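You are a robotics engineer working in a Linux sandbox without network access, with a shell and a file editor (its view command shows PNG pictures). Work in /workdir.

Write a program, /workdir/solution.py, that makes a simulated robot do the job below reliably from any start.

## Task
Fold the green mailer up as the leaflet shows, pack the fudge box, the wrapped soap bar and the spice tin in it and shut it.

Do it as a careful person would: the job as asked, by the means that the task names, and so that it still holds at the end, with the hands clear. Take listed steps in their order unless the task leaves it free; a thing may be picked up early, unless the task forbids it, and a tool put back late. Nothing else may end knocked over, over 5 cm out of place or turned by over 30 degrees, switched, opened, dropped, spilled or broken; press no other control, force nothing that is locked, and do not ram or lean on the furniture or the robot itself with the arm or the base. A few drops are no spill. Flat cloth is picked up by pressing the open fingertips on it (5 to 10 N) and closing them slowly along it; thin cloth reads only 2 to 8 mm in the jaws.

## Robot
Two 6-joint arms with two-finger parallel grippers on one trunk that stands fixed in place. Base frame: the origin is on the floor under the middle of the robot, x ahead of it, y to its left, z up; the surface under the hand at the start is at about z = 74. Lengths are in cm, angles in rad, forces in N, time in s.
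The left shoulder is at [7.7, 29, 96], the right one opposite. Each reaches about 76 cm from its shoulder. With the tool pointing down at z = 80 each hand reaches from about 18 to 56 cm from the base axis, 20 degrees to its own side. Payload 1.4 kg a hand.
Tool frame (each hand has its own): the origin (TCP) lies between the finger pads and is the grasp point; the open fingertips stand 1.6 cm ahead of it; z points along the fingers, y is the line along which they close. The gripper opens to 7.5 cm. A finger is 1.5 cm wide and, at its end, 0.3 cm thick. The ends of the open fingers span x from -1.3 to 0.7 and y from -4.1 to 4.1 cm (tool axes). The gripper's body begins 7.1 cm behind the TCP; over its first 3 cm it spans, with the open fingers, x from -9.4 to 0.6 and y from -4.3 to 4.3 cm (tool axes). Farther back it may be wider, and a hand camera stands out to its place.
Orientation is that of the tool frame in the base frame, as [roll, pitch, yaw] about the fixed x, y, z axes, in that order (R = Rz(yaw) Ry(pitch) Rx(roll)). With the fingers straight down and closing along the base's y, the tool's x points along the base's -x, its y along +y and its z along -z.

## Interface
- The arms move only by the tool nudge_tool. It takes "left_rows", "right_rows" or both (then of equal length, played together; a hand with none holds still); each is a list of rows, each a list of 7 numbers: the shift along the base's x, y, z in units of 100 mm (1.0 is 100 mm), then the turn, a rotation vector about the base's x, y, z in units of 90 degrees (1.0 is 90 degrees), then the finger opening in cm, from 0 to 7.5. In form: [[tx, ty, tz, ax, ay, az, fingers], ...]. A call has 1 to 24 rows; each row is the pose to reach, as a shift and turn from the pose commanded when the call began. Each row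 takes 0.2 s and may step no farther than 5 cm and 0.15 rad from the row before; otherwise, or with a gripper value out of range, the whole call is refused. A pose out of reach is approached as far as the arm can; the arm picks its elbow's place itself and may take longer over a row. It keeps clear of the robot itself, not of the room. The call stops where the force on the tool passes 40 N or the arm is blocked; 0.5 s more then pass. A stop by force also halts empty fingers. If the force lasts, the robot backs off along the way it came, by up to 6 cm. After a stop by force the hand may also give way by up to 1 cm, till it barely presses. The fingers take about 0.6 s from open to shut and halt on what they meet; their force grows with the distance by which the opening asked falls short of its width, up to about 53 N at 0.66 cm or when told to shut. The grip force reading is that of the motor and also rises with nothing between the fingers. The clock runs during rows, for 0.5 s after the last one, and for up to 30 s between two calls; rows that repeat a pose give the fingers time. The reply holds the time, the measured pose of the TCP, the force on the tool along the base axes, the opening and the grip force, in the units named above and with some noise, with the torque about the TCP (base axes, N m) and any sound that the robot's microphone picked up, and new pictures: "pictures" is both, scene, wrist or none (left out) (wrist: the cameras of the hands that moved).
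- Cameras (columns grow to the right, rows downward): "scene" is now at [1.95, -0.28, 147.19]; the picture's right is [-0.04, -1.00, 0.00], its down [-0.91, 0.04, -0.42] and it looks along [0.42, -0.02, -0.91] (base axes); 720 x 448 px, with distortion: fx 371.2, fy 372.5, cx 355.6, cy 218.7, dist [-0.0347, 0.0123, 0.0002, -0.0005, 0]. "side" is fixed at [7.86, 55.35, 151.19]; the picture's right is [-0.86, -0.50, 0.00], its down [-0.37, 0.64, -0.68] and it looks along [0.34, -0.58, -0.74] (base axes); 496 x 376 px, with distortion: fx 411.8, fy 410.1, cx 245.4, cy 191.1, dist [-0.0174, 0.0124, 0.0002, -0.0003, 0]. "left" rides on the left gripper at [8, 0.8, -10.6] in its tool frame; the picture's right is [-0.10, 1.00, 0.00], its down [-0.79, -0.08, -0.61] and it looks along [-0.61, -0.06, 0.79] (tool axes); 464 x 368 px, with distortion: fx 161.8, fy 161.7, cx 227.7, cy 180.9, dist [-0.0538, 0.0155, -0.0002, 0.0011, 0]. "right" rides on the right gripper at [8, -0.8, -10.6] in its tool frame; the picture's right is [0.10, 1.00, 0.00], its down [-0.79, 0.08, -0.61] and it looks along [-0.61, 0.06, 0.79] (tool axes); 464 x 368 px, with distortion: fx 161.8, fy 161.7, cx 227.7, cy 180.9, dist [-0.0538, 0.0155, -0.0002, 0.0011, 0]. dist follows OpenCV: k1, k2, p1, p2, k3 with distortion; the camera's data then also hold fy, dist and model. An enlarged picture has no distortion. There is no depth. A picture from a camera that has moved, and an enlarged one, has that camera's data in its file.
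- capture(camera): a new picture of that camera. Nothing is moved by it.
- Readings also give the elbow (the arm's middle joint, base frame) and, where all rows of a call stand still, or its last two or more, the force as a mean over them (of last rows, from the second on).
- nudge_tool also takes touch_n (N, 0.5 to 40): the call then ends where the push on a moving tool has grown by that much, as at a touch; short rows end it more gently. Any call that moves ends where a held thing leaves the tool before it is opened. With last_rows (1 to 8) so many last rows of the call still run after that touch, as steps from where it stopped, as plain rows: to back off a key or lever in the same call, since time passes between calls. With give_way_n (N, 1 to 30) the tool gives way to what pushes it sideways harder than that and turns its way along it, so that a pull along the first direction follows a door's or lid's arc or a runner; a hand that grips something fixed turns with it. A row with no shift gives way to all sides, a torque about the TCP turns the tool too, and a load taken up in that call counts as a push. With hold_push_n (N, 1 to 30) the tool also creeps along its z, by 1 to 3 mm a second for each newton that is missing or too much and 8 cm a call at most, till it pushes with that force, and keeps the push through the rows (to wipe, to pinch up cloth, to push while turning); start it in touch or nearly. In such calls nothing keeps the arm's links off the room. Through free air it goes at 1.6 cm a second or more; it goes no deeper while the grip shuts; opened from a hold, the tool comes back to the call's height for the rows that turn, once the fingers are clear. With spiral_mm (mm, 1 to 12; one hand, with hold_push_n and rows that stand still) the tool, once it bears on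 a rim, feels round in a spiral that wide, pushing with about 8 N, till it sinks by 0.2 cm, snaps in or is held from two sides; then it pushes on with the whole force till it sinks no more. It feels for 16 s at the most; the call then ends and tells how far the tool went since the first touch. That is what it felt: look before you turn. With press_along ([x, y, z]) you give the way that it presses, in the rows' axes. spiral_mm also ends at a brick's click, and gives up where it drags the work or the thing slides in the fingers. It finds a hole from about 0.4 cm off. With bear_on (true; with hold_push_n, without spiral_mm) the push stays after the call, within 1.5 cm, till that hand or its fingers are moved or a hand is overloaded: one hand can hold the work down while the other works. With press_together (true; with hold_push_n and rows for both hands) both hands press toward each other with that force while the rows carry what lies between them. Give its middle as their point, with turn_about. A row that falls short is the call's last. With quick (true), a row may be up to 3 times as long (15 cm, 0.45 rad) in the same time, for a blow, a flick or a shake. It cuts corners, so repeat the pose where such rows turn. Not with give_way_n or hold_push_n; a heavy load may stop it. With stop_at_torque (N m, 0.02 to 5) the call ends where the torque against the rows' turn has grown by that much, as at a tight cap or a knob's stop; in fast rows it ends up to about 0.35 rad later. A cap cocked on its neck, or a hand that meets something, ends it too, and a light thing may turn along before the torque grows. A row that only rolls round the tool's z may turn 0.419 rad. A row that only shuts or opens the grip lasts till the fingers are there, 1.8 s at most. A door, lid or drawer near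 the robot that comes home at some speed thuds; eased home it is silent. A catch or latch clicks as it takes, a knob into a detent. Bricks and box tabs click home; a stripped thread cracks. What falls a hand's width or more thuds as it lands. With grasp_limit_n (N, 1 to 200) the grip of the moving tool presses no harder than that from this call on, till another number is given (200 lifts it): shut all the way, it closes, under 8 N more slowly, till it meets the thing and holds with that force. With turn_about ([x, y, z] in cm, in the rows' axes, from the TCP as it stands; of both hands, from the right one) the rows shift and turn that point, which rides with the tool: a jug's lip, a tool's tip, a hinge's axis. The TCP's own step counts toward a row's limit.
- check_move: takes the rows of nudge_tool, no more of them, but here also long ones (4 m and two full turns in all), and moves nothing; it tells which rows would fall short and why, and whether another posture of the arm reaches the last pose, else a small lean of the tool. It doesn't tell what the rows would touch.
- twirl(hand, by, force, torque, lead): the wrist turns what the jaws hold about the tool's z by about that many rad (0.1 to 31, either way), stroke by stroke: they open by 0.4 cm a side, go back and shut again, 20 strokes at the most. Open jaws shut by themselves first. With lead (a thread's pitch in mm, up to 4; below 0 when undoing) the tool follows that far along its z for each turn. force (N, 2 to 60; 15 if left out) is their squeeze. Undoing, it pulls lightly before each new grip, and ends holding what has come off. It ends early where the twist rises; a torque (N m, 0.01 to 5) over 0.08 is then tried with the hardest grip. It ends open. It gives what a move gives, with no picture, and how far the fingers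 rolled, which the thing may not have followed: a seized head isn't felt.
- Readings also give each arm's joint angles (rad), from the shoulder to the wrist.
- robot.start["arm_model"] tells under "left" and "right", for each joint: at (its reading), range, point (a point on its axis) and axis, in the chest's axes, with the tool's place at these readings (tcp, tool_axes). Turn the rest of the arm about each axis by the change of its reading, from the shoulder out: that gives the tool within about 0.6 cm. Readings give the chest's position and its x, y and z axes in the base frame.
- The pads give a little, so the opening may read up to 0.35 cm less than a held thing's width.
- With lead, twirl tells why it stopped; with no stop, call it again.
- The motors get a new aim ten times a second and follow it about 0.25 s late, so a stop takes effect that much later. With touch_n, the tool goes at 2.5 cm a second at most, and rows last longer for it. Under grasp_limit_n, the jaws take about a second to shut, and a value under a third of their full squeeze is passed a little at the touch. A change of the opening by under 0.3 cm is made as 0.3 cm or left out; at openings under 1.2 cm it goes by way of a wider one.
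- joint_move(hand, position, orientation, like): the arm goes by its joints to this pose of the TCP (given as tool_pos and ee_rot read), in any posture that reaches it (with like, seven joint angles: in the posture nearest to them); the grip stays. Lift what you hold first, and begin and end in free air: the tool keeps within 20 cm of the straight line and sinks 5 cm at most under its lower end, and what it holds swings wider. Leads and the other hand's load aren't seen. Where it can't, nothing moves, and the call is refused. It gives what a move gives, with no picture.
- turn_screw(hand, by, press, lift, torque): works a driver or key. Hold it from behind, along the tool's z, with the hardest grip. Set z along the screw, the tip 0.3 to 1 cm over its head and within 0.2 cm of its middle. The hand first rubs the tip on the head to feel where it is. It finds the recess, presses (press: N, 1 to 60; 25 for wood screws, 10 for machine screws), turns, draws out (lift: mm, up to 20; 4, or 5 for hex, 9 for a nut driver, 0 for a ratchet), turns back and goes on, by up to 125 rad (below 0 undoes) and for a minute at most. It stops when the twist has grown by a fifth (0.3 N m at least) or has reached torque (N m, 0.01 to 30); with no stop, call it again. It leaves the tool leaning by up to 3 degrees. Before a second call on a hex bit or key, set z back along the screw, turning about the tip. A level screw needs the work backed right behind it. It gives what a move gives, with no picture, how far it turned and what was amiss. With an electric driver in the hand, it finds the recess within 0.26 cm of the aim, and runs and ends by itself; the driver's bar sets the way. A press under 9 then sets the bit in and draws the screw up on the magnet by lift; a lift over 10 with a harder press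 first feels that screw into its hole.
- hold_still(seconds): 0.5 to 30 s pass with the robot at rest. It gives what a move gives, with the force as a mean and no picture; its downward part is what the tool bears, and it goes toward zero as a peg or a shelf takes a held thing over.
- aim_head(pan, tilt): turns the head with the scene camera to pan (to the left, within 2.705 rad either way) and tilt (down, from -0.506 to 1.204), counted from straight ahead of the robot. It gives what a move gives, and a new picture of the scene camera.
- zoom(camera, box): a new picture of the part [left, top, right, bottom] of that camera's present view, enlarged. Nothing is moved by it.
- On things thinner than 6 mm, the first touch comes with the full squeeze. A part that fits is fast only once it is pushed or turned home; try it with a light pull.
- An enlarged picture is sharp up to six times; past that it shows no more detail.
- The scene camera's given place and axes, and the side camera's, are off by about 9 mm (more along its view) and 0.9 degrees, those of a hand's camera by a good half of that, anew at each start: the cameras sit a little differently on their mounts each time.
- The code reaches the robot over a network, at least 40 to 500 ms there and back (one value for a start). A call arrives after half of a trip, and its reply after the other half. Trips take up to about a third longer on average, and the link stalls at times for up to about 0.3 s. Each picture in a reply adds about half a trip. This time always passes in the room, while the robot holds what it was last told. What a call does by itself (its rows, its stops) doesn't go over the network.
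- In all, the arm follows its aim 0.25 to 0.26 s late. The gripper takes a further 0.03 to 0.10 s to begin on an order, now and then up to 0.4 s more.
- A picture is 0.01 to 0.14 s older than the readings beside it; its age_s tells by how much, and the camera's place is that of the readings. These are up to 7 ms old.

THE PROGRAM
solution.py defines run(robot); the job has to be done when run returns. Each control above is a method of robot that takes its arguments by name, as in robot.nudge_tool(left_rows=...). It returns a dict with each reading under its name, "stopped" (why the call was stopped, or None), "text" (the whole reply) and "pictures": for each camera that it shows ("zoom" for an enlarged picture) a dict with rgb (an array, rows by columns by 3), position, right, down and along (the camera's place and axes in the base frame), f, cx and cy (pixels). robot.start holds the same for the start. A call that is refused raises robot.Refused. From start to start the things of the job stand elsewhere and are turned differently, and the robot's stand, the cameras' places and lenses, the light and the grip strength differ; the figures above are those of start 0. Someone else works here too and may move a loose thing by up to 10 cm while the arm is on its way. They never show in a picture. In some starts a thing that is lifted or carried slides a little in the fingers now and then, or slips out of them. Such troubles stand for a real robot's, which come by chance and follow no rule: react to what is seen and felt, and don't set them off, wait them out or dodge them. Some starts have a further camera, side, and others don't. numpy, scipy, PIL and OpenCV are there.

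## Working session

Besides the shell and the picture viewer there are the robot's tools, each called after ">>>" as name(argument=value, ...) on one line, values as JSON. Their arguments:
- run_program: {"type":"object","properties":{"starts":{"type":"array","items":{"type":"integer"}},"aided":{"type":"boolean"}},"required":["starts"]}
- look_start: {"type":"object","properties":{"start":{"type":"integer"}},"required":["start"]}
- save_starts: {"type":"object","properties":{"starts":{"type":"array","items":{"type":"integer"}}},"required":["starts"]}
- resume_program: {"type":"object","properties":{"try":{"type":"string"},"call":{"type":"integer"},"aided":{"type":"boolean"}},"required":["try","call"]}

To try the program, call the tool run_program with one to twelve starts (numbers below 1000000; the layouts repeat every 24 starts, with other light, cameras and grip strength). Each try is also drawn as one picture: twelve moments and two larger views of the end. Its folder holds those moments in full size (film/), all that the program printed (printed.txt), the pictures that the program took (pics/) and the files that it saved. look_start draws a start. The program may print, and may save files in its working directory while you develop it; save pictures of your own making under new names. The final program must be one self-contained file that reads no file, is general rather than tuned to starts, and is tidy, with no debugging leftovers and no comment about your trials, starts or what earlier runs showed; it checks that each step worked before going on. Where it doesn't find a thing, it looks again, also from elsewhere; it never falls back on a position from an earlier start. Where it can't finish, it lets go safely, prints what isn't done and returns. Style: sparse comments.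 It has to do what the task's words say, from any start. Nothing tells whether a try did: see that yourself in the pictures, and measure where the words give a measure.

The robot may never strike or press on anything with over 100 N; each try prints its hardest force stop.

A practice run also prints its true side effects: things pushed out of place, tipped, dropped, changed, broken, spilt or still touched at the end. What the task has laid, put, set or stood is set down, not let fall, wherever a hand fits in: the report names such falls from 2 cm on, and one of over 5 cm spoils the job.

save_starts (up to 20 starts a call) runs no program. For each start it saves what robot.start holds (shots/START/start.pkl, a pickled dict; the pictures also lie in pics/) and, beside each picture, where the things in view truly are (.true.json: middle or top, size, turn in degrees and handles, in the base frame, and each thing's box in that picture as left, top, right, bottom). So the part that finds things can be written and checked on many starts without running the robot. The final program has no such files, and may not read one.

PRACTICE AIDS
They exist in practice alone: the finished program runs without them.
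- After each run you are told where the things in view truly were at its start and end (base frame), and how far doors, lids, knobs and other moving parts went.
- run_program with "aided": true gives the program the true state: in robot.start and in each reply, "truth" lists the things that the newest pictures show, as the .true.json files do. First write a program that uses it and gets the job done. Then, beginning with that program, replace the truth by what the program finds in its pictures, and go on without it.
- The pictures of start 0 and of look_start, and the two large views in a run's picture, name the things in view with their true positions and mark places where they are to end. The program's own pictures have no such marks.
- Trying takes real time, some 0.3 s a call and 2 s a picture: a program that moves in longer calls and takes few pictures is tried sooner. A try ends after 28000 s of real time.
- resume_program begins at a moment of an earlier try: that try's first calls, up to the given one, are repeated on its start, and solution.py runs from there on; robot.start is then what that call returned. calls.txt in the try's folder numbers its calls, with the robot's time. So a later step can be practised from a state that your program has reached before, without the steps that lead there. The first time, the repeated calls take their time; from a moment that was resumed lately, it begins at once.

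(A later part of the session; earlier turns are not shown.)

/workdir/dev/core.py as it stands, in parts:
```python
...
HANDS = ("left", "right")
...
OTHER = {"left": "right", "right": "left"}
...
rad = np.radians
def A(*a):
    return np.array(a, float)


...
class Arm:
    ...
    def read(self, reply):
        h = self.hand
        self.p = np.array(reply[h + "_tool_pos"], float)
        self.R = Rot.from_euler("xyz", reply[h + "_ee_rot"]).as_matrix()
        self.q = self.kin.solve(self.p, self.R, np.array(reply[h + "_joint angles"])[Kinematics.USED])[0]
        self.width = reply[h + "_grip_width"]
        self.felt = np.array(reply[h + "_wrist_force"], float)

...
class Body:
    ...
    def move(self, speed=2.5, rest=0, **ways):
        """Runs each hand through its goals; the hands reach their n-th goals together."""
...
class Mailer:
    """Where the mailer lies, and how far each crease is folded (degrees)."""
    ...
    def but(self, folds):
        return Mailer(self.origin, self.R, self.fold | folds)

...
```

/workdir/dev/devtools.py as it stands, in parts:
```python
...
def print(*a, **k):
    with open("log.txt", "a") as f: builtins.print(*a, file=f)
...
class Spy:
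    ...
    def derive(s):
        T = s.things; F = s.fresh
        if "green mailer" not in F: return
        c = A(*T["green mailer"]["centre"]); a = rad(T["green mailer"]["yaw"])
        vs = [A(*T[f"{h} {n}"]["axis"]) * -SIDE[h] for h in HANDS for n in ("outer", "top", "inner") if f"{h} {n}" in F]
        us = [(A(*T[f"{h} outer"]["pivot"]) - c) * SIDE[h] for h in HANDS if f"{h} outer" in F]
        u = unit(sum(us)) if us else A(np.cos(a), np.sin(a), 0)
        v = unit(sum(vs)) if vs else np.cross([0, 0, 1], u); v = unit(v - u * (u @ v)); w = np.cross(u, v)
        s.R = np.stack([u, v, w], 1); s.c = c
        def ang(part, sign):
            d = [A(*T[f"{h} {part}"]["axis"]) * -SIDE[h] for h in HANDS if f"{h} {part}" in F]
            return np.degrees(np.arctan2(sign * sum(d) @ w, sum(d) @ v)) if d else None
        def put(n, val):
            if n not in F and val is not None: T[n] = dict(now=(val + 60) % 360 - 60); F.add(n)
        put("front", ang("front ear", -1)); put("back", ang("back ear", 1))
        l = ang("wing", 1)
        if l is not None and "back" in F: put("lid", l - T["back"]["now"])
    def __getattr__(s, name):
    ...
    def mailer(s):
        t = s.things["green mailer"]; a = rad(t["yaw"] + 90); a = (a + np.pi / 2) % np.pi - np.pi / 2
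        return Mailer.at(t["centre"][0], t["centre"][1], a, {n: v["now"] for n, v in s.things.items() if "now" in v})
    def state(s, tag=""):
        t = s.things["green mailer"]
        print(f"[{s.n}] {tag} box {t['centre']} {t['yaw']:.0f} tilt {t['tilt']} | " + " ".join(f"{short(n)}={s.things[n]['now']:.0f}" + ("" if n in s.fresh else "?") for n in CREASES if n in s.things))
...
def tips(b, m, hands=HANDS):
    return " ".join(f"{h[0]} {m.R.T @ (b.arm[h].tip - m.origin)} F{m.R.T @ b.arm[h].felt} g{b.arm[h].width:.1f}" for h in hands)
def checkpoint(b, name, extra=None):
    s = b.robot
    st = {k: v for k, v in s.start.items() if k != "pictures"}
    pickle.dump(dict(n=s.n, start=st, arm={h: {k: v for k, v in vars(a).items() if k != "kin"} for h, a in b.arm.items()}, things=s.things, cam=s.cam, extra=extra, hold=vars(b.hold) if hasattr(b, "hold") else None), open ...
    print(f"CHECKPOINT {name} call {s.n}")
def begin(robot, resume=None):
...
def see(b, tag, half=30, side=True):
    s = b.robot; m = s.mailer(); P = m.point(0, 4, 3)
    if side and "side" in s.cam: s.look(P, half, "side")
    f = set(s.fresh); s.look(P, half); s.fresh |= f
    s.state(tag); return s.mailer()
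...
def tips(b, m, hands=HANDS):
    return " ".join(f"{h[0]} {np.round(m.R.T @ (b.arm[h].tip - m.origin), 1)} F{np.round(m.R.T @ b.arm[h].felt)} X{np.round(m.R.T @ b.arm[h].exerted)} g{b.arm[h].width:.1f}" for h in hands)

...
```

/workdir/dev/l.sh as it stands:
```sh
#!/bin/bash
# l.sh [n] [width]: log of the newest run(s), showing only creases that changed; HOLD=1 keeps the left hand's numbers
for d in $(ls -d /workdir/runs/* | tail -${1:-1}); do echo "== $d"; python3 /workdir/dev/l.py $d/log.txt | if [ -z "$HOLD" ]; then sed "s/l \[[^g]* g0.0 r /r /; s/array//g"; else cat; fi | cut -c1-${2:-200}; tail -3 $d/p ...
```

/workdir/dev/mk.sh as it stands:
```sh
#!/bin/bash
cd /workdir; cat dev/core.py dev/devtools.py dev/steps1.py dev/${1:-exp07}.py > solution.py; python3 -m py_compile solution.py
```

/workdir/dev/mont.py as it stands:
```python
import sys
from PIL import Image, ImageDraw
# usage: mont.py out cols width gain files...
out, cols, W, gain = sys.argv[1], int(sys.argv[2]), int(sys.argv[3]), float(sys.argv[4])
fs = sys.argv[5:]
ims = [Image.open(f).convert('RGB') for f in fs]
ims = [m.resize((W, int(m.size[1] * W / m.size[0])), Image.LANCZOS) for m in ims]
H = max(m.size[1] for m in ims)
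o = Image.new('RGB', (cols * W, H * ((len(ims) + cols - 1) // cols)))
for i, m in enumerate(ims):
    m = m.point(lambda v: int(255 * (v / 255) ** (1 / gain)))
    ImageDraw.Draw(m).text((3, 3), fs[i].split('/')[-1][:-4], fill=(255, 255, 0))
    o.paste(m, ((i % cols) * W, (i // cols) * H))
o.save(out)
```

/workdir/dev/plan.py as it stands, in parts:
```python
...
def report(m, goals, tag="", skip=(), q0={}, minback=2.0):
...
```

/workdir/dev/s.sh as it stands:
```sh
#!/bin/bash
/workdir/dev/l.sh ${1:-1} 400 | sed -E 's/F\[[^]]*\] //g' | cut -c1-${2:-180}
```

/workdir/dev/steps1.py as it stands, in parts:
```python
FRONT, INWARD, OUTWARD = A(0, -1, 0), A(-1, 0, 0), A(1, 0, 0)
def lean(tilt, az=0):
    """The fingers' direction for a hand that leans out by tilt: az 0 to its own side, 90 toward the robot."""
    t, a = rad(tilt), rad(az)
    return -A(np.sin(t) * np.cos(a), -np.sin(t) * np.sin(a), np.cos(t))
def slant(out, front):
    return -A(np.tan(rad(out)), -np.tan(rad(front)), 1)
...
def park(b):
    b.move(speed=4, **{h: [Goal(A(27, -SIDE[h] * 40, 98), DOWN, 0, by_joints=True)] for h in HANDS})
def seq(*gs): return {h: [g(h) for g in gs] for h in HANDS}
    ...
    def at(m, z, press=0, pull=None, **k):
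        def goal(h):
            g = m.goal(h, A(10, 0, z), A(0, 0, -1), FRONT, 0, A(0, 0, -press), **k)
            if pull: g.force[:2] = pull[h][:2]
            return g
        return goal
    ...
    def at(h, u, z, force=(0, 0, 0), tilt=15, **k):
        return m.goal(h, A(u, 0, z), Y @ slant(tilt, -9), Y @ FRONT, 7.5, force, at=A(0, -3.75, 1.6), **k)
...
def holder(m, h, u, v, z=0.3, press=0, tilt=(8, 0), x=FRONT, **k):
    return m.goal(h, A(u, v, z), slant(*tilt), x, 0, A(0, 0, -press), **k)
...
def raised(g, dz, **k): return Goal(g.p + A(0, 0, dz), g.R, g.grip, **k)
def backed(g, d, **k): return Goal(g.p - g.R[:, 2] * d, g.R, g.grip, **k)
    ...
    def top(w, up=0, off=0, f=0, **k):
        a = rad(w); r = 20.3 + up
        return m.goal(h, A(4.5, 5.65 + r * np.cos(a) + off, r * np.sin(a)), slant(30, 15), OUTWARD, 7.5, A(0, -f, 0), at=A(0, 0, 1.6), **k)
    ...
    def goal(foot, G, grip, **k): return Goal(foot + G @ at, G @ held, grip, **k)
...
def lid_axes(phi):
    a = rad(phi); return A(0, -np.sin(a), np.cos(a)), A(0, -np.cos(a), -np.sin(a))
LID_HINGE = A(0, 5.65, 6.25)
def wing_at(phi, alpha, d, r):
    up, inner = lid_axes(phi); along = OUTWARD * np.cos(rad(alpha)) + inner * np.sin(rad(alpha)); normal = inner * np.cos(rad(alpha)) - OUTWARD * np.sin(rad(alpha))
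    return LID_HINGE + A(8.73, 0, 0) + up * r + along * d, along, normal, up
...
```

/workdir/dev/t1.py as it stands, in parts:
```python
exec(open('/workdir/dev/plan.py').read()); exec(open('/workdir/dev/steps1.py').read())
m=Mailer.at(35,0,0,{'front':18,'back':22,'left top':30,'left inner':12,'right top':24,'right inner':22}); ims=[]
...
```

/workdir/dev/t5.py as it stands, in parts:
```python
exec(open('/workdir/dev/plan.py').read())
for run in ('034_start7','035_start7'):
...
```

>>> resume_program(try="067_start7", call=276, aided=true)

```text
start 7: the program crashed; ended at 665 s after 23 calls; force stops 0; side effects: none; picture: runs/068_start7/film.png
truly, at the start (base frame, cm): green mailer middle [36.7, -3.3, 74.1], turned -53.0 degrees; fudge box middle [35.0, -34.4, 75.0], turned -104.0 degrees; green mailer inside top [37.0, -3.1, 74.3], turned -53.0 degrees; wrapped soap bar middle [49.4, -33.0, 75.0], turned -94.0 degrees; spice tin middle [44.8, 30.7, 75.0], turned -104.0 degrees; green mailer right front ear middle [37.0, -18.1, 74.1], turned to -0.0 degrees (shut 90.0, open 0.0); green mailer front wall middle [29.7, -8.5, 74.1], turned to 0.0 degrees (shut 90.0, open 0.0); green mailer right outer wall middle [44.4, -13.7, 74.1], turned to -0.0 degrees (shut 90.0, open 0.0); green mailer right wall top middle [46.4, -16.4, 74.1], turned to 0.0 degrees (shut 90.0, open 0.0); green mailer left outer wall middle [28.9, 7.0, 74.1], turned to -0.0 degrees (shut 90.0, open 0.0); green mailer left wall top middle [26.9, 9.7, 74.1], turned to 0.0 degrees (shut 90.0, open 0.0); green mailer right inner wall middle [48.4, -19.1, 74.1], turned to 0.0 degrees (shut 90.0, open 0.0); green mailer left front ear middle [22.6, 1.2, 74.1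], turned to -0.0 degrees (shut 90.0, open 0.0); green mailer left inner wall middle [24.9, 12.4, 74.1], turned to 0.0 degrees (shut 90.0, open 0.0); green mailer left back ear middle [36.3, 11.4, 74.1], turned to 0.0 degrees (shut 90.0, open 0.0); green mailer back wall middle [43.6, 1.9, 74.1], turned to -0.0 degrees (shut 90.0, open 0.0)
truly, at the end (base frame, cm): green mailer middle [33.8, 0.0, 74.1], turned -89.0 degrees; fudge box middle [35.2, -5.0, 75.3], turned 3.0 degrees; green mailer inside top [34.2, 0.0, 74.3], turned -89.0 degrees; wrapped soap bar middle [34.8, 5.6, 75.3], turned -1.0 degrees; spice tin middle [32.7, 0.9, 75.3], turned -93.0 degrees; green mailer back wall middle [39.4, 0.1, 77.2], turned to 91.2 degrees (shut 90.0, open 0.0); green mailer right back ear middle [37.1, -9.4, 77.0], turned to 89.5 degrees (shut 90.0, open 0.0); green mailer lid middle [39.0, 0.1, 85.7], turned to 1.5 degrees (shut 90.0, open 0.0); green mailer right inner wall middle [34.0, -9.1, 77.4], turned to 98.2 degrees (shut 90.0, open 0.0); green mailer right outer wall middle [34.1, -9.9, 77.2], turned to 89.6 degrees (shut 90.0, open 0.0); green mailer right wall top middle [34.0, -9.5, 80.3], turned to 81.0 degrees (shut 90.0, open 0.0); green mailer right lid wing middle [37.6, -10.1, 85.7], turned to 48.1 degrees (shut 90.0, open 0.0); green mailer left lid wing middle [37.0, 10.2, 85.7], turned to 52.2 degrees (shut 90.0, open 0.0); green mailer left inner wall middle [33.6, 9.1, 77.4], turned to 101.0 degrees (shut 90.0, open 0.0); green mailer left outer wall middle [33.5, 9.8, 77.2], turned to 89.7 degrees (shut 90.0, open 0.0); green mailer front wall middle [28.1, -0.2, 77.2], turned to 89.5 degrees (shut 90.0, open 0.0)
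truly, parts that move: green mailer right front ear turns from 90 (shut) to 0 (open) degrees: -0 at the start, -0 to 89.5 on the way, 89.5 at the end; green mailer front wall turns from 90 (shut) to 0 (open) degrees: 0 at the start, 0 to 89.5 on the way, 89.5 at the end; green mailer right outer wall turns from 90 (shut) to 0 (open) degrees: -0 at the start, -0 to 89.6 on the way, 89.6 at the end; green mailer right wall top turns from 90 (shut) to 0 (open) degrees: 0 at the start, 0 to 81.6 on the way, 81 at the end; green mailer left outer wall turns from 90 (shut) to 0 (open) degrees: -0 at the start, -0 to 89.7 on the way, 89.7 at the end; green mailer left wall top turns from 90 (shut) to 0 (open) degrees: 0 at the start, 0 to 78.8 on the way, 78.2 at the end; green mailer right inner wall turns from 90 (shut) to 0 (open) degrees: 0 at the start, 0 to 98.2 on the way, 98.2 at the end; green mailer left front ear turns from 90 (shut) to 0 (open) degrees: -0 at the start, -0 to 89.5 on the way, 89.5 at the end
Traceback (most recent call last):
  File "solution.py", line 927, in run
    press_flap(b, m, "right"); m = see(b, "flap2", 20); checkpoint(b, "flap2")
    ~~~~~~~~~~^^^^^^^^^^^^^^^
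  File "solution.py", line 918, in press_flap
    b.move(speed=1, **{h: [at(*p) for p in leg]}); print(tips(b, m, [h])); b.robot.state()
    ~~~~~~^^^^^^^^^^^^^^^^^^^^^^^^^^^^^^^^^^^^^^^
  File "solution.py", line 195, in move
    return self.send({h: r + r[-1:] * rest for h, r in rows.items()}, **options)
           ~~~~~~~~~^^^^^^^^^^^^^^^^^^^^^^^^^^^^^^^^^^^^^^^^^^^^^^^^^^^^^^^^^^^^
  File "solution.py", line 422, in _strict
    see(b, "ABORT"); raise RuntimeError("stopped")
                     ^^^^^^^^^^^^^^^^^^^^^^^^^^^^^
RuntimeError: stopped
```

```bash
cd /workdir; dev/s.sh 1 200 | tail -40
```

```text
== /workdir/runs/068_start7
l [-11.2 5.7 12.5] X[-1 -0 1] g0.2 r [11.4 5.5 12.1] X[1 -0 1] g0.2 [279] box [39.3, 0.1, 74.2] -86 tilt 0 | front=89 LO=90 LT=79 LI=100 LFE=90 RO=90 RT=82 RI=98 RFE=90
l [-9.6 3.1 12.9] X[1 2 -2] g0.2 r [10.1 2.3 11.5] X[-0 1 1] g0.2 [280] box [38.8, 0.2, 74.2] -88 tilt 0 | LW=65 RW=62
l [-10 3.4 12.9] X[1 2 -3] g0.2 r [8 2.3 11.5] X[1 0 2] g0.2 [281] box [39.0, 0.7, 74.2] -89 tilt 0 | LW=68 RW=97
l [-7.9 3.4 13.1] X[-0 -0 -1] g0.2 r [10 2.5 11.6] X[0 -0 2] g0.2 [282] box [39.2, 0.6, 74.2] -91 tilt 0 | LW=105 RW=61
l [-10.4 3.9 12.8] X[-0 -2 1] g0.2 r [10.2 2.4 11.6] X[0 1 1] g0.2 [283] box [39.0, 0.8, 74.2] -91 tilt 0 | LW=59 RW=49
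[287] wings box [38.9, 0.7, 74.1] -90 tilt 0 | back=90 LBE=90 LW=53
CHECKPOINT wings call 287 
r [2.8 4.8 19 ] X[-0 1 -0] g0.2 [290] box [39.4, 0.6, 74.2] -89 tilt 0 | lid=5 flap=8
r [2.7 4.5 18.3] X[-0 3 -6] g0.2 [291] box [39.4, 0.5, 74.2] -89 tilt 0 | flap=36
r [2.6 5.1 16.9] X[-0 3 -5] g0.2 [292] box [39.5, 0.6, 74.2] -89 tilt 1 | lid=1 flap=85
[295] flap box [39.4, 0.6, 74.1] -90 tilt 0 | flap=42
CHECKPOINT flap call 295 
 IK miss right 1.59 [46.43 -1.78 99.7 ] [0.7 1.08 0.11 1.5 1.64 -0.89] 
 IK miss right 1.86 [48.23 -1.78 90.5 ] [0.65 1.2 0.23 1.5 1.55 -0.92] 
r [1.4 10.2 15.4] X[-1 1 -1] g7.5 [296] | lid=3
 IK miss right 35.38 [48.49 -1.78 87.51] [0.65 2.02 0.07 1.5 1.56 -0.91] 
 >>[297] stopped in row 10 (right hand): the arm was blocked (hand on something outside); the commanded pose is now the measured one [299] ABORT box [33.8, 0.0, 74.1] -89 tilt 0 | 

    see(b, "ABORT"); raise RuntimeError("stopped")
                     ^^^^^^^^^^^^^^^^^^^^^^^^^^^^^
RuntimeError: stopped
```

```bash
cd /workdir; cat >> dev/steps1.py <<'EOF'
def wing_push(m, h, phi, alpha, gap=0, f=0, down=0, **k):
    p, along, normal, up = wing_at(phi, alpha, 2.4, 7.6)
    return m.goal(h, p - normal * (0.4 + gap), lean(52, 5), FRONT, 0, normal * f - A(0, 0, down), **k)
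def lower_lid(b, m):
    a0 = {h: m.fold[h + " wing"] for h in HANDS}
    b.move(speed=3, **seq(lambda h: backed(wing_push(m, h, 0, a0[h], 1), 7, by_joints=True), lambda h: wing_push(m, h, 0, a0[h], 1)))
    for leg in ([(0, 60, 0, 1.5), (0, 80, 0, 3), (0, 102, 0, 5)], [(12, 102, 0, 5, 2), (25, 102, 0, 5, 2.5)], [(40, 100, 0, 5, 2.5), (52, 98, 0, 5, 2.5)]):
        b.move(speed=1, **seq(*[lambda h, p=p: wing_push(m, h, *p) for p in leg])); print(tips(b, m)); b.robot.state()
    b.move(speed=2, **seq(lambda h: wing_push(m, h, 50, 90, 1), lambda h: backed(wing_push(m, h, 50, 90, 1), 8)))
def flap_push(m, h, phi, beta, s=3.8, gap=0, f=0, drag=0, **k):
    up = lid_axes(phi)[0]; e, inner = lid_axes(phi + beta)
    return m.goal(h, LID_HINGE + A(2, 0, 0) + up * 11.05 + e * s - inner * (0.4 + gap), slant(22, 38), OUTWARD, 0, inner * f + e * drag, **k)
def lid_push(m, h, phi, r=6.5, gap=0, f=0, **k):
    up, inner = lid_axes(phi)
    return m.goal(h, LID_HINGE + A(3, 0, 0) + up * r - inner * (0.4 + gap), slant(42, -5), FRONT, 0, inner * f, **k)
def tuck(b, m, h):
    o = OTHER[h]; p0, b0 = m.fold["lid"], m.fold["flap"]
    b.move(speed=3, **{h: [backed(flap_push(m, h, p0, b0, 4, 1.5), 5, by_joints=True), flap_push(m, h, p0, b0, 4, 1.5)], o: [backed(lid_push(m, o, p0, gap=1.5), 6, by_joints=True), lid_push(m, o, p0, gap=1.5)]})
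    for leg in ([(p0, b0, 4, 0, 0.5), (p0, 60, 4, 0, 2.5, -1.5)], [(p0, 80, 3.8, 0, 4, -1)], [(p0, 100, 3.6, 0, 5), (p0, 118, 3.5, 0, 5.5, 1.5)]):
        b.move(speed=1, **{h: [flap_push(m, h, *p) for p in leg]}); print(tips(b, m, [h])); b.robot.state()
    for leg in ([(p0 + 3, 118, 2), (52, 118, 4)], [(62, 116, 4.5)], [(72, 110, 5)]):
        b.move(speed=1, **{h: [flap_push(m, h, p, q, 3.2, 0, 5, 1) for p, q, f in leg], o: [lid_push(m, o, p, f=f) for p, q, f in leg]}); print(tips(b, m)); b.robot.state()
    see(b, "tucked", 18); checkpoint(b, "tucked")
    b.move(speed=1, **{h: [flap_push(m, h, 72, 100, 2.6, 1.5), backed(flap_push(m, h, 72, 100, 2.6, 1.5), 8)]}); b.robot.state()
    for p, f in ((82, 7), (91, 12)):
        b.move(speed=1, rest=2, **{o: [lid_push(m, o, p, f=f)]}); print(tips(b, m)); b.robot.state()
    b.move(speed=2, **{o: [lid_push(m, o, 90), backed(lid_push(m, o, 90), 8)]})
EOF
cat > dev/t3.py <<'EOF'
exec(open('/workdir/dev/plan.py').read()); exec(open('/workdir/dev/steps1.py').read())
F={'front':89,'back':89}
for h in HANDS: F.update({h+' outer':90,h+' top':82,h+' inner':98,h+' front ear':90,h+' back ear':90})
m=Mailer.at(39,0,0,F)
for p,a in ((0,50),(0,100),(52,95)):
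    k=m.but({'left wing':a,'right wing':a,'lid':p,'flap':42}); report(k,{h:wing_push(k,h,p,a) for h in HANDS},f"{p} {a}",q0={})
for p,q in ((37,42),(37,80),(37,118),(55,118),(72,110)):
    k=m.but({'left wing':88,'right wing':88,'lid':p,'flap':q}); report(k,{'right':flap_push(k,'right',p,q,3.4),'left':lid_push(k,'left',p)},f"{p} {q}",q0={})
EOF
python3 dev/t3.py
cat > dev/exp07.py <<'EOF'

def run(robot):
    b, s, _ = begin(robot, ("068_start7", "flap"))
    m = s.mailer(); b.move(speed=3, right=[m.goal("right", A(22, -6, 20), lean(30), FRONT, 0, by_joints=True)])
    lower_lid(b, m); m = see(b, "lowered", 20); checkpoint(b, "lowered")
    tuck(b, m, "right"); park(b); m = see(b, "shut", 20); checkpoint(b, "shut")
EOF
dev/mk.sh
```

```text
0 50 | l ik0.0 j4:0.66 tab15.2 x31..52 left wing:0.9,lid:3.3 | r ik0.0 j4:0.66 tab15.2 x31..52 right wing:0.9,lid:3.3 | hands 20.7
0 100 | l ik0.0 j4:0.67 tab15.2 x30..51 lid:1.5,left wing:1.5 | r ik0.0 j4:0.67 tab15.2 x30..51 lid:1.5,right wing:1.5 | hands 17.0
52 95 | l ik0.0 j4:0.68 tab10.4 x25..46 lid:1.7,left wing:1.7 | r ik0.0 j4:0.68 tab10.4 x25..46 lid:1.7,right wing:1.7 | hands 17.4
37 42 | r ik0.0 j2:0.87 tab19.4 x99..35 flap:1.0,lid:5.2 | l ik0.0 j4:0.83 tab14.3 x41..51 lid:0.5,left wing:1.8 | hands 7.8
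37 80 | r ik0.0 j2:0.83 tab17.2 x25..35 flap:2.2,lid:4.2 | l ik0.0 j4:0.83 tab14.3 x41..51 lid:0.5,left wing:1.8 | hands 7.0
37 118 | r ik0.0 j2:0.82 tab15.4 x25..37 flap:2.0,lid:2.8 | l ik0.0 j4:0.83 tab14.3 x41..51 lid:0.5,left wing:1.8 | hands 5.9
55 118 | r ik0.0 j2:0.75 tab12.5 x22..35 flap:1.5,lid:2.1 | l ik0.0 j4:0.83 tab12.9 x30..50 lid:1.0,left wing:2.5 | hands 5.9
72 110 | r ik0.0 j2:0.69 tab9.5 x18..34 flap:1.1,lid:1.6 | l ik0.0 j4:0.83 tab11.3 x29..49 lid:1.3,left wing:3.0 | hands 6.1
```

>>> resume_program(try="068_start7", call=295, aided=true)

```text
start 7: the program ran to its end; ended at 705 s after 24 calls; force stops 0; side effects: none; picture: runs/069_start7/film.png
truly, at the start (base frame, cm): green mailer middle [36.7, -3.3, 74.1], turned -53.0 degrees; fudge box middle [35.0, -34.4, 75.0], turned -104.0 degrees; green mailer inside top [37.0, -3.1, 74.3], turned -53.0 degrees; wrapped soap bar middle [49.4, -33.0, 75.0], turned -94.0 degrees; spice tin middle [44.8, 30.7, 75.0], turned -104.0 degrees; green mailer right front ear middle [37.0, -18.1, 74.1], turned to -0.0 degrees (shut 90.0, open 0.0); green mailer front wall middle [29.7, -8.5, 74.1], turned to 0.0 degrees (shut 90.0, open 0.0); green mailer right outer wall middle [44.4, -13.7, 74.1], turned to -0.0 degrees (shut 90.0, open 0.0); green mailer right wall top middle [46.4, -16.4, 74.1], turned to 0.0 degrees (shut 90.0, open 0.0); green mailer left outer wall middle [28.9, 7.0, 74.1], turned to -0.0 degrees (shut 90.0, open 0.0); green mailer left wall top middle [26.9, 9.7, 74.1], turned to 0.0 degrees (shut 90.0, open 0.0); green mailer right inner wall middle [48.4, -19.1, 74.1], turned to 0.0 degrees (shut 90.0, open 0.0); green mailer left front ear middle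 [22.6, 1.2, 74.1], turned to -0.0 degrees (shut 90.0, open 0.0); green mailer left inner wall middle [24.9, 12.4, 74.1], turned to 0.0 degrees (shut 90.0, open 0.0); green mailer left back ear middle [36.3, 11.4, 74.1], turned to 0.0 degrees (shut 90.0, open 0.0); green mailer back wall middle [43.6, 1.9, 74.1], turned to -0.0 degrees (shut 90.0, open 0.0)
truly, at the end (base frame, cm): green mailer middle [34.4, -0.9, 74.1], turned -56.0 degrees; fudge box middle [38.2, -4.6, 75.3], turned 35.0 degrees; green mailer inside top [34.7, -0.7, 74.3], turned -56.0 degrees; wrapped soap bar middle [31.7, 4.4, 75.3], turned 35.0 degrees; spice tin middle [33.1, -0.8, 75.3], turned -60.0 degrees; green mailer left lid wing middle [31.8, 9.5, 85.8], turned to 52.3 degrees (shut 90.0, open 0.0); green mailer left wall top middle [29.1, 7.0, 80.3], turned to 80.1 degrees (shut 90.0, open 0.0); green mailer right front ear middle [37.0, -10.6, 77.1], turned to 89.5 degrees (shut 90.0, open 0.0); green mailer right wall top middle [39.7, -8.8, 80.3], turned to 81.1 degrees (shut 90.0, open 0.0); green mailer left outer wall middle [28.9, 7.3, 77.2], turned to 89.6 degrees (shut 90.0, open 0.0); green mailer right lid wing middle [43.1, -7.2, 85.8], turned to 51.9 degrees (shut 90.0, open 0.0); green mailer left inner wall middle [29.3, 6.7, 77.4], turned to 99.1 degrees (shut 90.0, open 0.0); green mailer right outer wall middle [39.9, -9.1, 77.2], turned to 89.6 degrees (shut 90.0, open 0.0); green mailer right inner wall middle [39.5, -8.5, 77.4], turned to 98.1 degrees (shut 90.0, open 0.0); green mailer left front ear middle [26.5, 5.2, 77.1], turned to 89.5 degrees (shut 90.0, open 0.0); green mailer tuck flap middle [36.7, 0.7, 92.0], turned to 71.6 degrees (shut 90.0, open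 0.0)
truly, parts that move: green mailer right front ear turns from 90 (shut) to 0 (open) degrees: -0 at the start, -0 to 89.5 on the way, 89.5 at the end; green mailer front wall turns from 90 (shut) to 0 (open) degrees: 0 at the start, 0 to 89.5 on the way, 89.5 at the end; green mailer right outer wall turns from 90 (shut) to 0 (open) degrees: -0 at the start, -0 to 89.6 on the way, 89.6 at the end; green mailer right wall top turns from 90 (shut) to 0 (open) degrees: 0 at the start, 0 to 81.6 on the way, 81.1 at the end; green mailer left outer wall turns from 90 (shut) to 0 (open) degrees: -0 at the start, -0 to 89.7 on the way, 89.6 at the end; green mailer left wall top turns from 90 (shut) to 0 (open) degrees: 0 at the start, 0 to 80.4 on the way, 80.1 at the end; green mailer right inner wall turns from 90 (shut) to 0 (open) degrees: 0 at the start, 0 to 98.1 on the way, 98.1 at the end; green mailer left front ear turns from 90 (shut) to 0 (open) degrees: -0 at the start, -0 to 89.5 on the way, 89.5 at the end
```

```bash
cd /workdir; dev/s.sh 1 200 | tail -40
```

```text
== /workdir/runs/069_start7
r [8.5 3.5 13.7] X[-4 0 1] g0.0 [298] box [39.5, 0.7, 74.1] -89 tilt 0 | back=90 lid=-2 flap=42 LO=90 LT=79 LI=101 LBE=90 LW=96 RO=90 RT=81 RI=98 RW=95
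r [8.3 0.2 11.5] X[-2 0 1] g0.0 [299] | front=89 LFE=90 LW=92 RFE=90
r [8.4 -2.2 8.9] X[-2 1 -0] g0.0 [300] box [39.6, 0.8, 74.2] -89 tilt 0 | lid=1 LW=69 RW=69
[303] lowered box [39.6, 0.8, 74.1] -89 tilt 0 | LW=53 RW=52
CHECKPOINT lowered call 303 
r [2.7 2 18.7] X[-0 -1 -1] g0.0 [305] | lid=6 flap=51
r [2.7 1.7 18 ] X[-1 1 -4] g0.0 [306] | lid=8 flap=58
r [2.8 2.5 16.1] X[-1 1 -6] g0.0 [307] | lid=5 flap=104
r [2.4 -1.8 12.1] X[-1 -0 -3] g0.0 [308] box [36.2, 0.3, 74.1] -62 tilt 0 | lid=9 flap=138 LI=99
r [3 -2.9 9.3] X[-2 -0 -1] g0.0 [309] box [34.9, -0.5, 74.1] -58 tilt 0 | lid=-1 flap=96
r [2.6 -3.4 7.8] X[-1 0 -1] g0.0 [310] box [34.8, -0.5, 74.1] -58 tilt 0 | flap=82
[312] tucked | 
CHECKPOINT tucked call 312 [313] box [34.8, -0.6, 74.1] -58 tilt 0 | flap=72
r [4.9 -11.8 13.2] X[-1 -0 -0] g0.0 [314] box [34.5, -0.7, 74.1] -57 tilt 0 | 
r [4.9 -11.8 13.2] X[-1 0 -0] g0.0 [315] | 
[319] shut box [34.4, -0.9, 74.1] -56 tilt 0 | 
CHECKPOINT shut call 319 
```

```bash
cd /workdir; sed -n 1,8p runs/069_start7/log.txt | cut -c1-250; sed -i 's/if l is not None and "back" in F: put/if l is not None and "back" in T: put/' dev/devtools.py; python3 dev/mont.py pics/m.png 3 560 1.3 $(ls runs/069_start7/film/* | sed -n '1,6p')
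```

```text
l [-8.3  3.3 13.7] F[-4.  2. -0.] X[3. 1. 1.] g0.0 r [ 8.5  3.5 13.7] F[ 3.  3. -0.] X[-4.  0.  1.] g0.0
[298]  box [39.5, 0.7, 74.1] -89 tilt 0 | front=89? back=90 lid=-2 flap=42 LO=90 LT=79 LI=101 LFE=90? LBE=90 LW=96 RO=90 RT=81 RI=98 RFE=90? RBE=90? RW=95
l [-8.  -0.2 11.5] F[-1.  1. -0.] X[0. 1. 1.] g0.0 r [ 8.3  0.2 11.5] F[ 2.  1. -1.] X[-2.  0.  1.] g0.0
[299]  box [39.5, 0.7, 74.1] -89 tilt 0 | front=89 back=90 lid=-1 flap=42? LO=90 LT=79 LI=101 LFE=90 LBE=90 LW=92 RO=90 RT=81 RI=98 RFE=90 RBE=90? RW=95
l [-8.2 -2.3  8.8] F[-1. -0.  1.] X[1. 1. 0.] g0.0 r [ 8.4 -2.2  8.9] F[ 1. -1.  3.] X[-2.  1. -0.] g0.0
[300]  box [39.6, 0.8, 74.2] -89 tilt 0 | front=89 back=90 lid=1 flap=42? LO=90 LT=79 LI=101 LFE=90 LBE=90 LW=69 RO=90 RT=81 RI=98 RFE=90 RBE=90? RW=69
[303] lowered box [39.6, 0.8, 74.1] -89 tilt 0 | front=89 back=90 lid=1 flap=42 LO=90 LT=79 LI=101 LFE=90 LBE=90 LW=53 RO=90 RT=81 RI=98 RFE=90 RBE=90? RW=52
CHECKPOINT lowered call 303
```

View /workdir/pics/m.png

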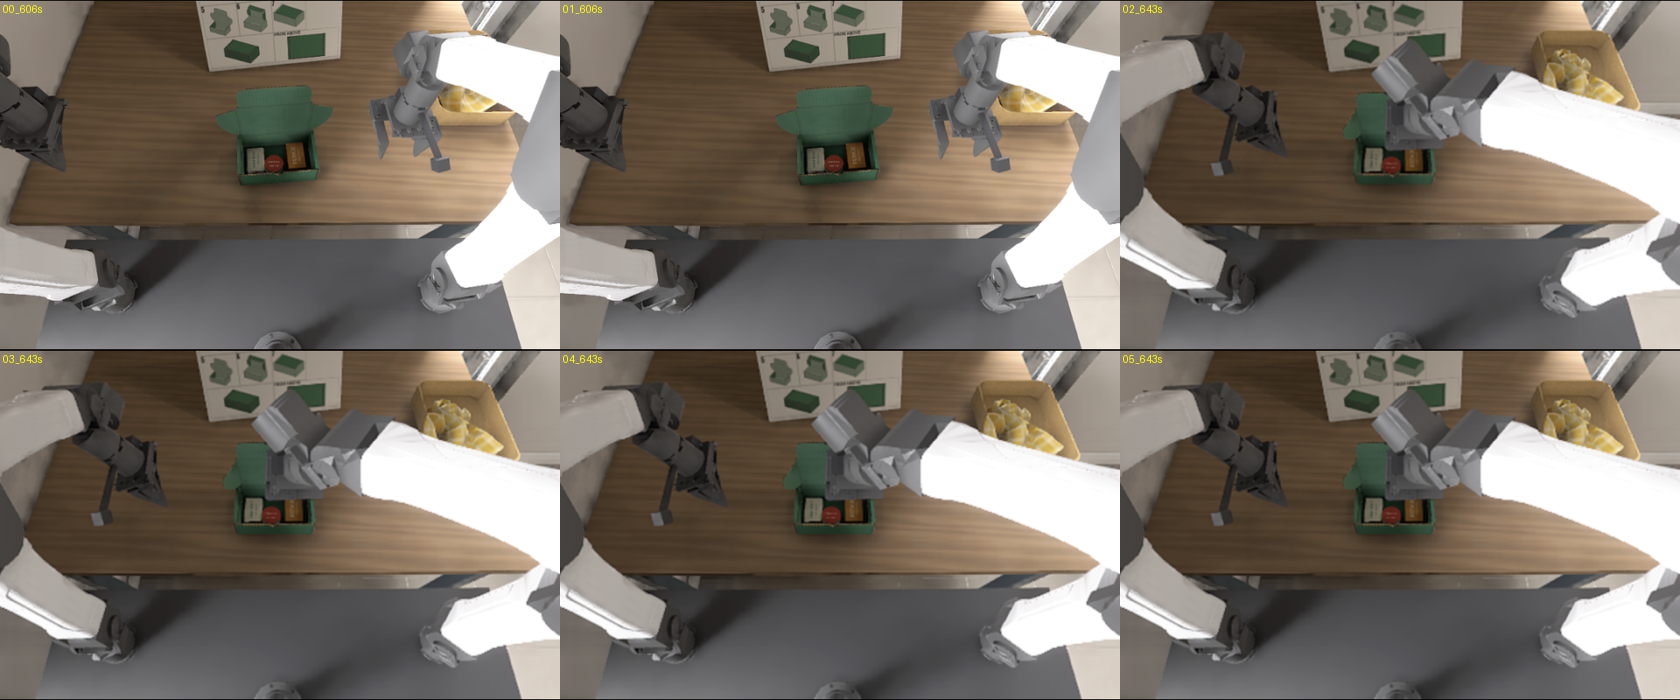

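```bash
cd /workdir
cat >> dev/steps1.py <<'EOF'
def fork(m, h, phi, beta, u, grip, along, lift=0, f=0, down=0, **k):
    """upper fingertip on the flap (along > 0) or the lid (along < 0), lower one at u"""
    up, inner = lid_axes(phi); e, n = lid_axes(phi + beta)
    p = LID_HINGE + up * 11.05 + (e if along > 0 else up) * along + A(u - grip * np.cos(rad(58)), 0, 0.15 + lift)
    return m.goal(h, p, lean(58), FRONT, grip, A(-f, 0, -down), at=A(0, grip / 2, 1.6), **k)
def lower_lid(b, m):
    b0 = m.fold["flap"]; s0 = 2.6 / np.sin(rad(b0))
    b.move(speed=3, **seq(lambda h: fork(m, h, 0, b0, 19, 7.5, s0, 1.2, by_joints=True), lambda h: fork(m, h, 0, b0, 13, 7.5, s0, 1.2)))
    for leg in ([(0, b0, 8.4, 7.5, s0, 1.2, 2.5)], [(3, 55, 8.4, 7.5, 3, 0, 2.5, 1.5), (8, 68, 8.4, 7.2, 2.2, 0, 2.5, 2)], [(18, 72, 8.4, 6.5, 1.2, 0, 2.5, 2.5)], [(32, 65, 8.4, 6, 0.4, 0, 2.5, 2.5)], [(45, 60, 8.4, 5.5, -0.3, 0, 2.5, 2)], [(60, 60, 8.5, 4.5, -1.2, 0, 2, 2)]):
        b.move(speed=1, **seq(*[lambda h, p=p: fork(m, h, *p) for p in leg])); print(tips(b, m)); b.robot.state()
    see(b, "low", 20)
    b.move(speed=2, **seq(lambda h: fork(m, h, 60, 60, 11, 7.5, -1.2, 3), lambda h: fork(m, h, 60, 60, 19, 7.5, -1.2, 5)))
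EOF
cat > dev/exp07.py <<'EOF'

def run(robot):
    b, s, _ = begin(robot, ("069_start7", "lowered"))
    m = s.mailer()
    lower_lid(b, m); m = see(b, "lowered", 20); checkpoint(b, "lowered")
    if m.fold["lid"] < 20: return
    tuck(b, m, "right"); park(b); m = see(b, "shut", 20); checkpoint(b, "shut")
EOF
dev/mk.sh
```

```text
(no output)
```

>>> resume_program(try="069_start7", call=303, aided=true)

```text
start 7: the program ran to its end; ended at 720 s after 28 calls; force stops 0; side effects: none; picture: runs/070_start7/film.png
truly, at the start (base frame, cm): green mailer middle [36.7, -3.3, 74.1], turned -53.0 degrees; fudge box middle [35.0, -34.4, 75.0], turned -104.0 degrees; green mailer inside top [37.0, -3.1, 74.3], turned -53.0 degrees; wrapped soap bar middle [49.4, -33.0, 75.0], turned -94.0 degrees; spice tin middle [44.8, 30.7, 75.0], turned -104.0 degrees; green mailer right front ear middle [37.0, -18.1, 74.1], turned to -0.0 degrees (shut 90.0, open 0.0); green mailer front wall middle [29.7, -8.5, 74.1], turned to 0.0 degrees (shut 90.0, open 0.0); green mailer right outer wall middle [44.4, -13.7, 74.1], turned to -0.0 degrees (shut 90.0, open 0.0); green mailer right wall top middle [46.4, -16.4, 74.1], turned to 0.0 degrees (shut 90.0, open 0.0); green mailer left outer wall middle [28.9, 7.0, 74.1], turned to -0.0 degrees (shut 90.0, open 0.0); green mailer left wall top middle [26.9, 9.7, 74.1], turned to 0.0 degrees (shut 90.0, open 0.0); green mailer right inner wall middle [48.4, -19.1, 74.1], turned to 0.0 degrees (shut 90.0, open 0.0); green mailer left front ear middle [22.6, 1.2, 74.1], turned to -0.0 degrees (shut 90.0, open 0.0); green mailer left inner wall middle [24.9, 12.4, 74.1], turned to 0.0 degrees (shut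 90.0, open 0.0); green mailer left back ear middle [36.3, 11.4, 74.1], turned to 0.0 degrees (shut 90.0, open 0.0); green mailer back wall middle [43.6, 1.9, 74.1], turned to -0.0 degrees (shut 90.0, open 0.0)
truly, at the end (base frame, cm): green mailer middle [43.3, 2.0, 74.1], turned -72.0 degrees; fudge box middle [45.7, -2.6, 75.3], turned 20.0 degrees; green mailer inside top [43.7, 2.1, 74.3], turned -72.0 degrees; wrapped soap bar middle [41.6, 7.9, 75.3], turned 18.0 degrees; spice tin middle [41.5, 2.6, 75.3], turned -75.0 degrees; green mailer left wall top middle [40.3, 11.0, 80.3], turned to 78.4 degrees (shut 90.0, open 0.0); green mailer left lid wing middle [40.1, 10.2, 80.7], turned to 88.3 degrees (shut 90.0, open 0.0); green mailer left outer wall middle [40.2, 11.3, 77.2], turned to 89.7 degrees (shut 90.0, open 0.0); green mailer left front ear middle [37.4, 10.0, 77.1], turned to 89.5 degrees (shut 90.0, open 0.0); green mailer left inner wall middle [40.5, 10.7, 77.4], turned to 100.8 degrees (shut 90.0, open 0.0); green mailer right lid wing middle [45.6, -6.5, 80.7], turned to 88.3 degrees (shut 90.0, open 0.0); green mailer right wall top middle [46.2, -7.1, 80.3], turned to 81.2 degrees (shut 90.0, open 0.0); green mailer tuck flap middle [36.7, -0.2, 84.6], turned to 37.1 degrees (shut 90.0, open 0.0); green mailer right outer wall middle [46.4, -7.4, 77.2], turned to 89.6 degrees (shut 90.0, open 0.0); green mailer right inner wall middle [46.1, -6.7, 77.4], turned to 98.1 degrees (shut 90.0, open 0.0); green mailer lid middle [43.8, 2.1, 82.7], turned to 62.6 degrees (shut 90.0, open 0.0)
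truly, parts that move: green mailer right front ear turns from 90 (shut) to 0 (open) degrees: -0 at the start, -0 to 89.5 on the way, 89.5 at the end; green mailer front wall turns from 90 (shut) to 0 (open) degrees: 0 at the start, 0 to 90 on the way, 90 at the end; green mailer right outer wall turns from 90 (shut) to 0 (open) degrees: -0 at the start, -0 to 89.6 on the way, 89.6 at the end; green mailer right wall top turns from 90 (shut) to 0 (open) degrees: 0 at the start, 0 to 81.4 on the way, 81.2 at the end; green mailer left outer wall turns from 90 (shut) to 0 (open) degrees: -0 at the start, -0 to 89.7 on the way, 89.7 at the end; green mailer left wall top turns from 90 (shut) to 0 (open) degrees: 0 at the start, 0 to 78.6 on the way, 78.4 at the end; green mailer right inner wall turns from 90 (shut) to 0 (open) degrees: 0 at the start, 0 to 98.1 on the way, 98.1 at the end; green mailer left front ear turns from 90 (shut) to 0 (open) degrees: -0 at the start, -0 to 89.5 on the way, 89.5 at the end
```

```bash
cd /workdir; dev/s.sh 1 200 | tail -40
```

```text
== /workdir/runs/070_start7
l [-8 3.4 17.4] X[9 0 0] g7.5 r [7.8 3.5 18.5] X[-10 1 -2] g7.5 [305] box [38.8, 2.0, 74.3] -84 tilt 1 | front=89 lid=-2 flap=42 LO=90 LT=79 LI=101 LW=89 RO=90 RT=81 RI=98 RFE=90 RW=53
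l [-6.7 1.9 14.1] X[2 0 -0] g7.2 r [6.3 1.7 14.9] X[-2 0 -2] g7.2 [306] box [39.3, 1.9, 74.1] -92 tilt 0 | lid=6 flap=77 LFE=90 LW=105 RW=83
l [-6.6 0.8 13.7] X[1 0 -1] g6.5 r [6.3 0.7 14.4] X[-1 1 -3] g6.6 [307] | lid=11 flap=84 LW=108 RW=88
l [-6.6 -1.2 12.8] X[1 1 -1] g6.0 r [6.2 -1.3 13.6] X[-0 1 -3] g6.1 [308] box [39.4, 1.9, 74.1] -92 tilt 0 | lid=21 flap=87 RW=93
l [-6.5 -2.6 11.3] X[-1 1 0] g5.5 r [6.3 -2.4 12.1] X[1 1 -2] g5.6 [309] box [40.7, 1.9, 74.1] -89 tilt 0 | lid=38 flap=73
l [-7.1 -3.6 8.9] X[-1 1 0] g4.5 r [6.8 -3.5 9.7] X[0 1 -2] g4.5 [310] box [41.8, 1.6, 74.1] -89 tilt 0 | lid=56 flap=66 LW=88 RW=88
[312] low | 
[315] lowered box [41.8, 0.8, 74.1] -86 tilt 0 | lid=33 flap=48 LW=86 RW=86
CHECKPOINT lowered call 315 
r [2.3 -4.5 15.1] X[0 0 -0] g0.0 [317] | back=91 flap=61
r [2.4 -4.4 13.6] X[0 1 -1] g0.0 [318] | flap=78
r [2.7 -2.1 12.3] X[-0 2 -2] g0.0 [319] box [44.4, 1.5, 74.1] -76 tilt 0 | lid=41 flap=76 LW=88 RW=88
r [2.6 -2.7 10.6] X[-1 0 -0] g0.0 [320] box [43.6, 1.7, 74.1] -72 tilt 0 | lid=64 flap=48
r [2.6 -2.9 9.4] X[-1 0 -0] g0.0 [321] | lid=71
r [2.4 -3.3 7.8] X[-1 -0 0] g0.0 [322] box [43.3, 1.9, 74.1] -72 tilt 0 | lid=79
[324] tucked | 
CHECKPOINT tucked call 324 [325] | 
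r [4.9 -11.7 13.3] X[-1 -1 0] g0.0 [326] | lid=86 flap=45
r [4.9 -11.7 13.2] X[-1 -1 0] g0.0 [327] | flap=36
[331] shut box [43.3, 2.0, 74.1] -72 tilt 0 | lid=63
CHECKPOINT shut call 331 
```

```bash
cd /workdir
cat >> dev/steps1.py <<'EOF'
def flap_point(phi, beta, s, u=3):
    e, inner = lid_axes(phi + beta)
    return LID_HINGE + A(u, 0, 0) + lid_axes(phi)[0] * 11.05 + e * s - inner * 0.15, inner
def across(tilt, out=10):
    e = lid_axes(tilt)[0]; return -(e * np.cos(rad(out)) + OUTWARD * np.sin(rad(out))), OUTWARD
def bend_flap(b, m, h):
    def at(th, grip, s=2.6, press=0, phi=0, tilt=None, **k):
        p, inner = flap_point(phi, th - phi, s)
        return m.goal(h, p, *across(th if tilt is None else tilt), grip, A(0, 0, -press), at=A(0, -min(grip, 99 if tilt else 0) / 2, 1.6), **k)
    b.move(speed=3, **{h: [m.goal(h, A(14, -6, 25), slant(15, 40), OUTWARD, 6, by_joints=True), at(28, 6, 8), at(20, 6)]})
    b.move(speed=1, rest=3, **{h: [at(12, 2), at(12, 0)]}); print(tips(b, m, [h])); b.robot.state()
    b.move(speed=1.5, **{h: [at(t, 0, press=5, phi=-t / 20) for t in (25, 40, 55, 70, 82)]}); print(tips(b, m, [h])); b.robot.state()
    for leg in ([(82, 2, 2.8, 5, 0, 75), (88, 5, 3.2, 5, 0, 58)], [(105, 7, 3.4, 6, 0, 45)], [(122, 7, 3.4, 7, 0, 45)], [(140, 7, 3.4, 8, 0, 48)]):
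        b.move(speed=1.2, **{h: [at(*p) for p in leg]}); print(tips(b, m, [h])); b.robot.state()
    b.move(speed=2, **{h: [at(115, 7, 3.4, tilt=45), at(85, 7, 3.4, tilt=45), at(60, 7, 5, tilt=45), m.goal(h, A(22, -6, 20), lean(30), FRONT, 7.5, by_joints=True)]})
def corner(m, h, phi, beta, s, r=6.5, gap=0, press=0, **k):
    front, inner = flap_point(phi, beta, s); up, down = lid_axes(phi)
    rear = LID_HINGE + A(3, 0, 0) + up * r - down * 0.15; d = rear - front
    tilt = np.degrees(np.arctan2(d[2], d[1])); z, x = across(tilt)
    return m.goal(h, (front + rear) / 2 - z * gap, z, x, min(7.5, np.linalg.norm(d) + gap / 3), A(0, 0, -press), **k)
def on_lid(m, h, phi, r=6.5, press=0, tilt=0, grip=7.5):
    up, down = lid_axes(phi)
    return m.goal(h, LID_HINGE + A(3, 0, 0) + up * r - down * 0.15, *across(tilt), grip, A(0, 0, -press), at=A(0, -grip / 2, 1.6))
def tuck(b, m, h):
    p0, b0 = m.fold["lid"], m.fold["flap"]
    b.move(speed=3, **{h: [m.goal(h, A(20, -3, 21), lean(25), OUTWARD, 7.5, by_joints=True), corner(m, h, p0, b0, 3.8, 7.5, 5.5, by_joints=True), corner(m, h, p0, b0, 3.8, 7.5, 0.5)]}); print(tips(b, m, [h])); b.robot.state()
    for p, q, s, r, f in ((p0 + 6, b0 + 15, 3.8, 7.2, 2), (50, 105, 3.7, 6.8, 3), (57, 120, 3.6, 6.5, 3.5), (66, 120, 3.2, 6.5, 4), (74, 115, 2.4, 6.5, 4)):
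        b.move(speed=1, rest=1, **{h: [corner(m, h, p, q, s, r, press=f)]}); print(tips(b, m, [h])); b.robot.state()
    see(b, "tucked", 18); checkpoint(b, "tucked")
    for leg in ([(76, 6.5, 4, 3, 4.6), (78, 6.5, 5, 0, 7.5)], [(86, 6.5, 7)], [(93, 6.5, 12)]):
        b.move(speed=1, rest=2, **{h: [on_lid(m, h, *p) for p in leg]}); print(tips(b, m, [h])); b.robot.state()
    b.move(speed=2, **{h: [on_lid(m, h, 90), raised(on_lid(m, h, 90), 8)]})
EOF
cat > dev/exp07.py <<'EOF'

def run(robot):
    b, s, _ = begin(robot, ("068_start7", "wings"))
    m = s.mailer()
    bend_flap(b, m, "right"); m = see(b, "flap", 20); checkpoint(b, "flap")
    lower_lid(b, m); m = see(b, "lowered", 20); checkpoint(b, "lowered")
    if m.fold["lid"] < 20: return
    tuck(b, m, "right"); park(b); m = see(b, "shut", 20); checkpoint(b, "shut")
EOF
dev/mk.sh
```

```text
(no output)
```

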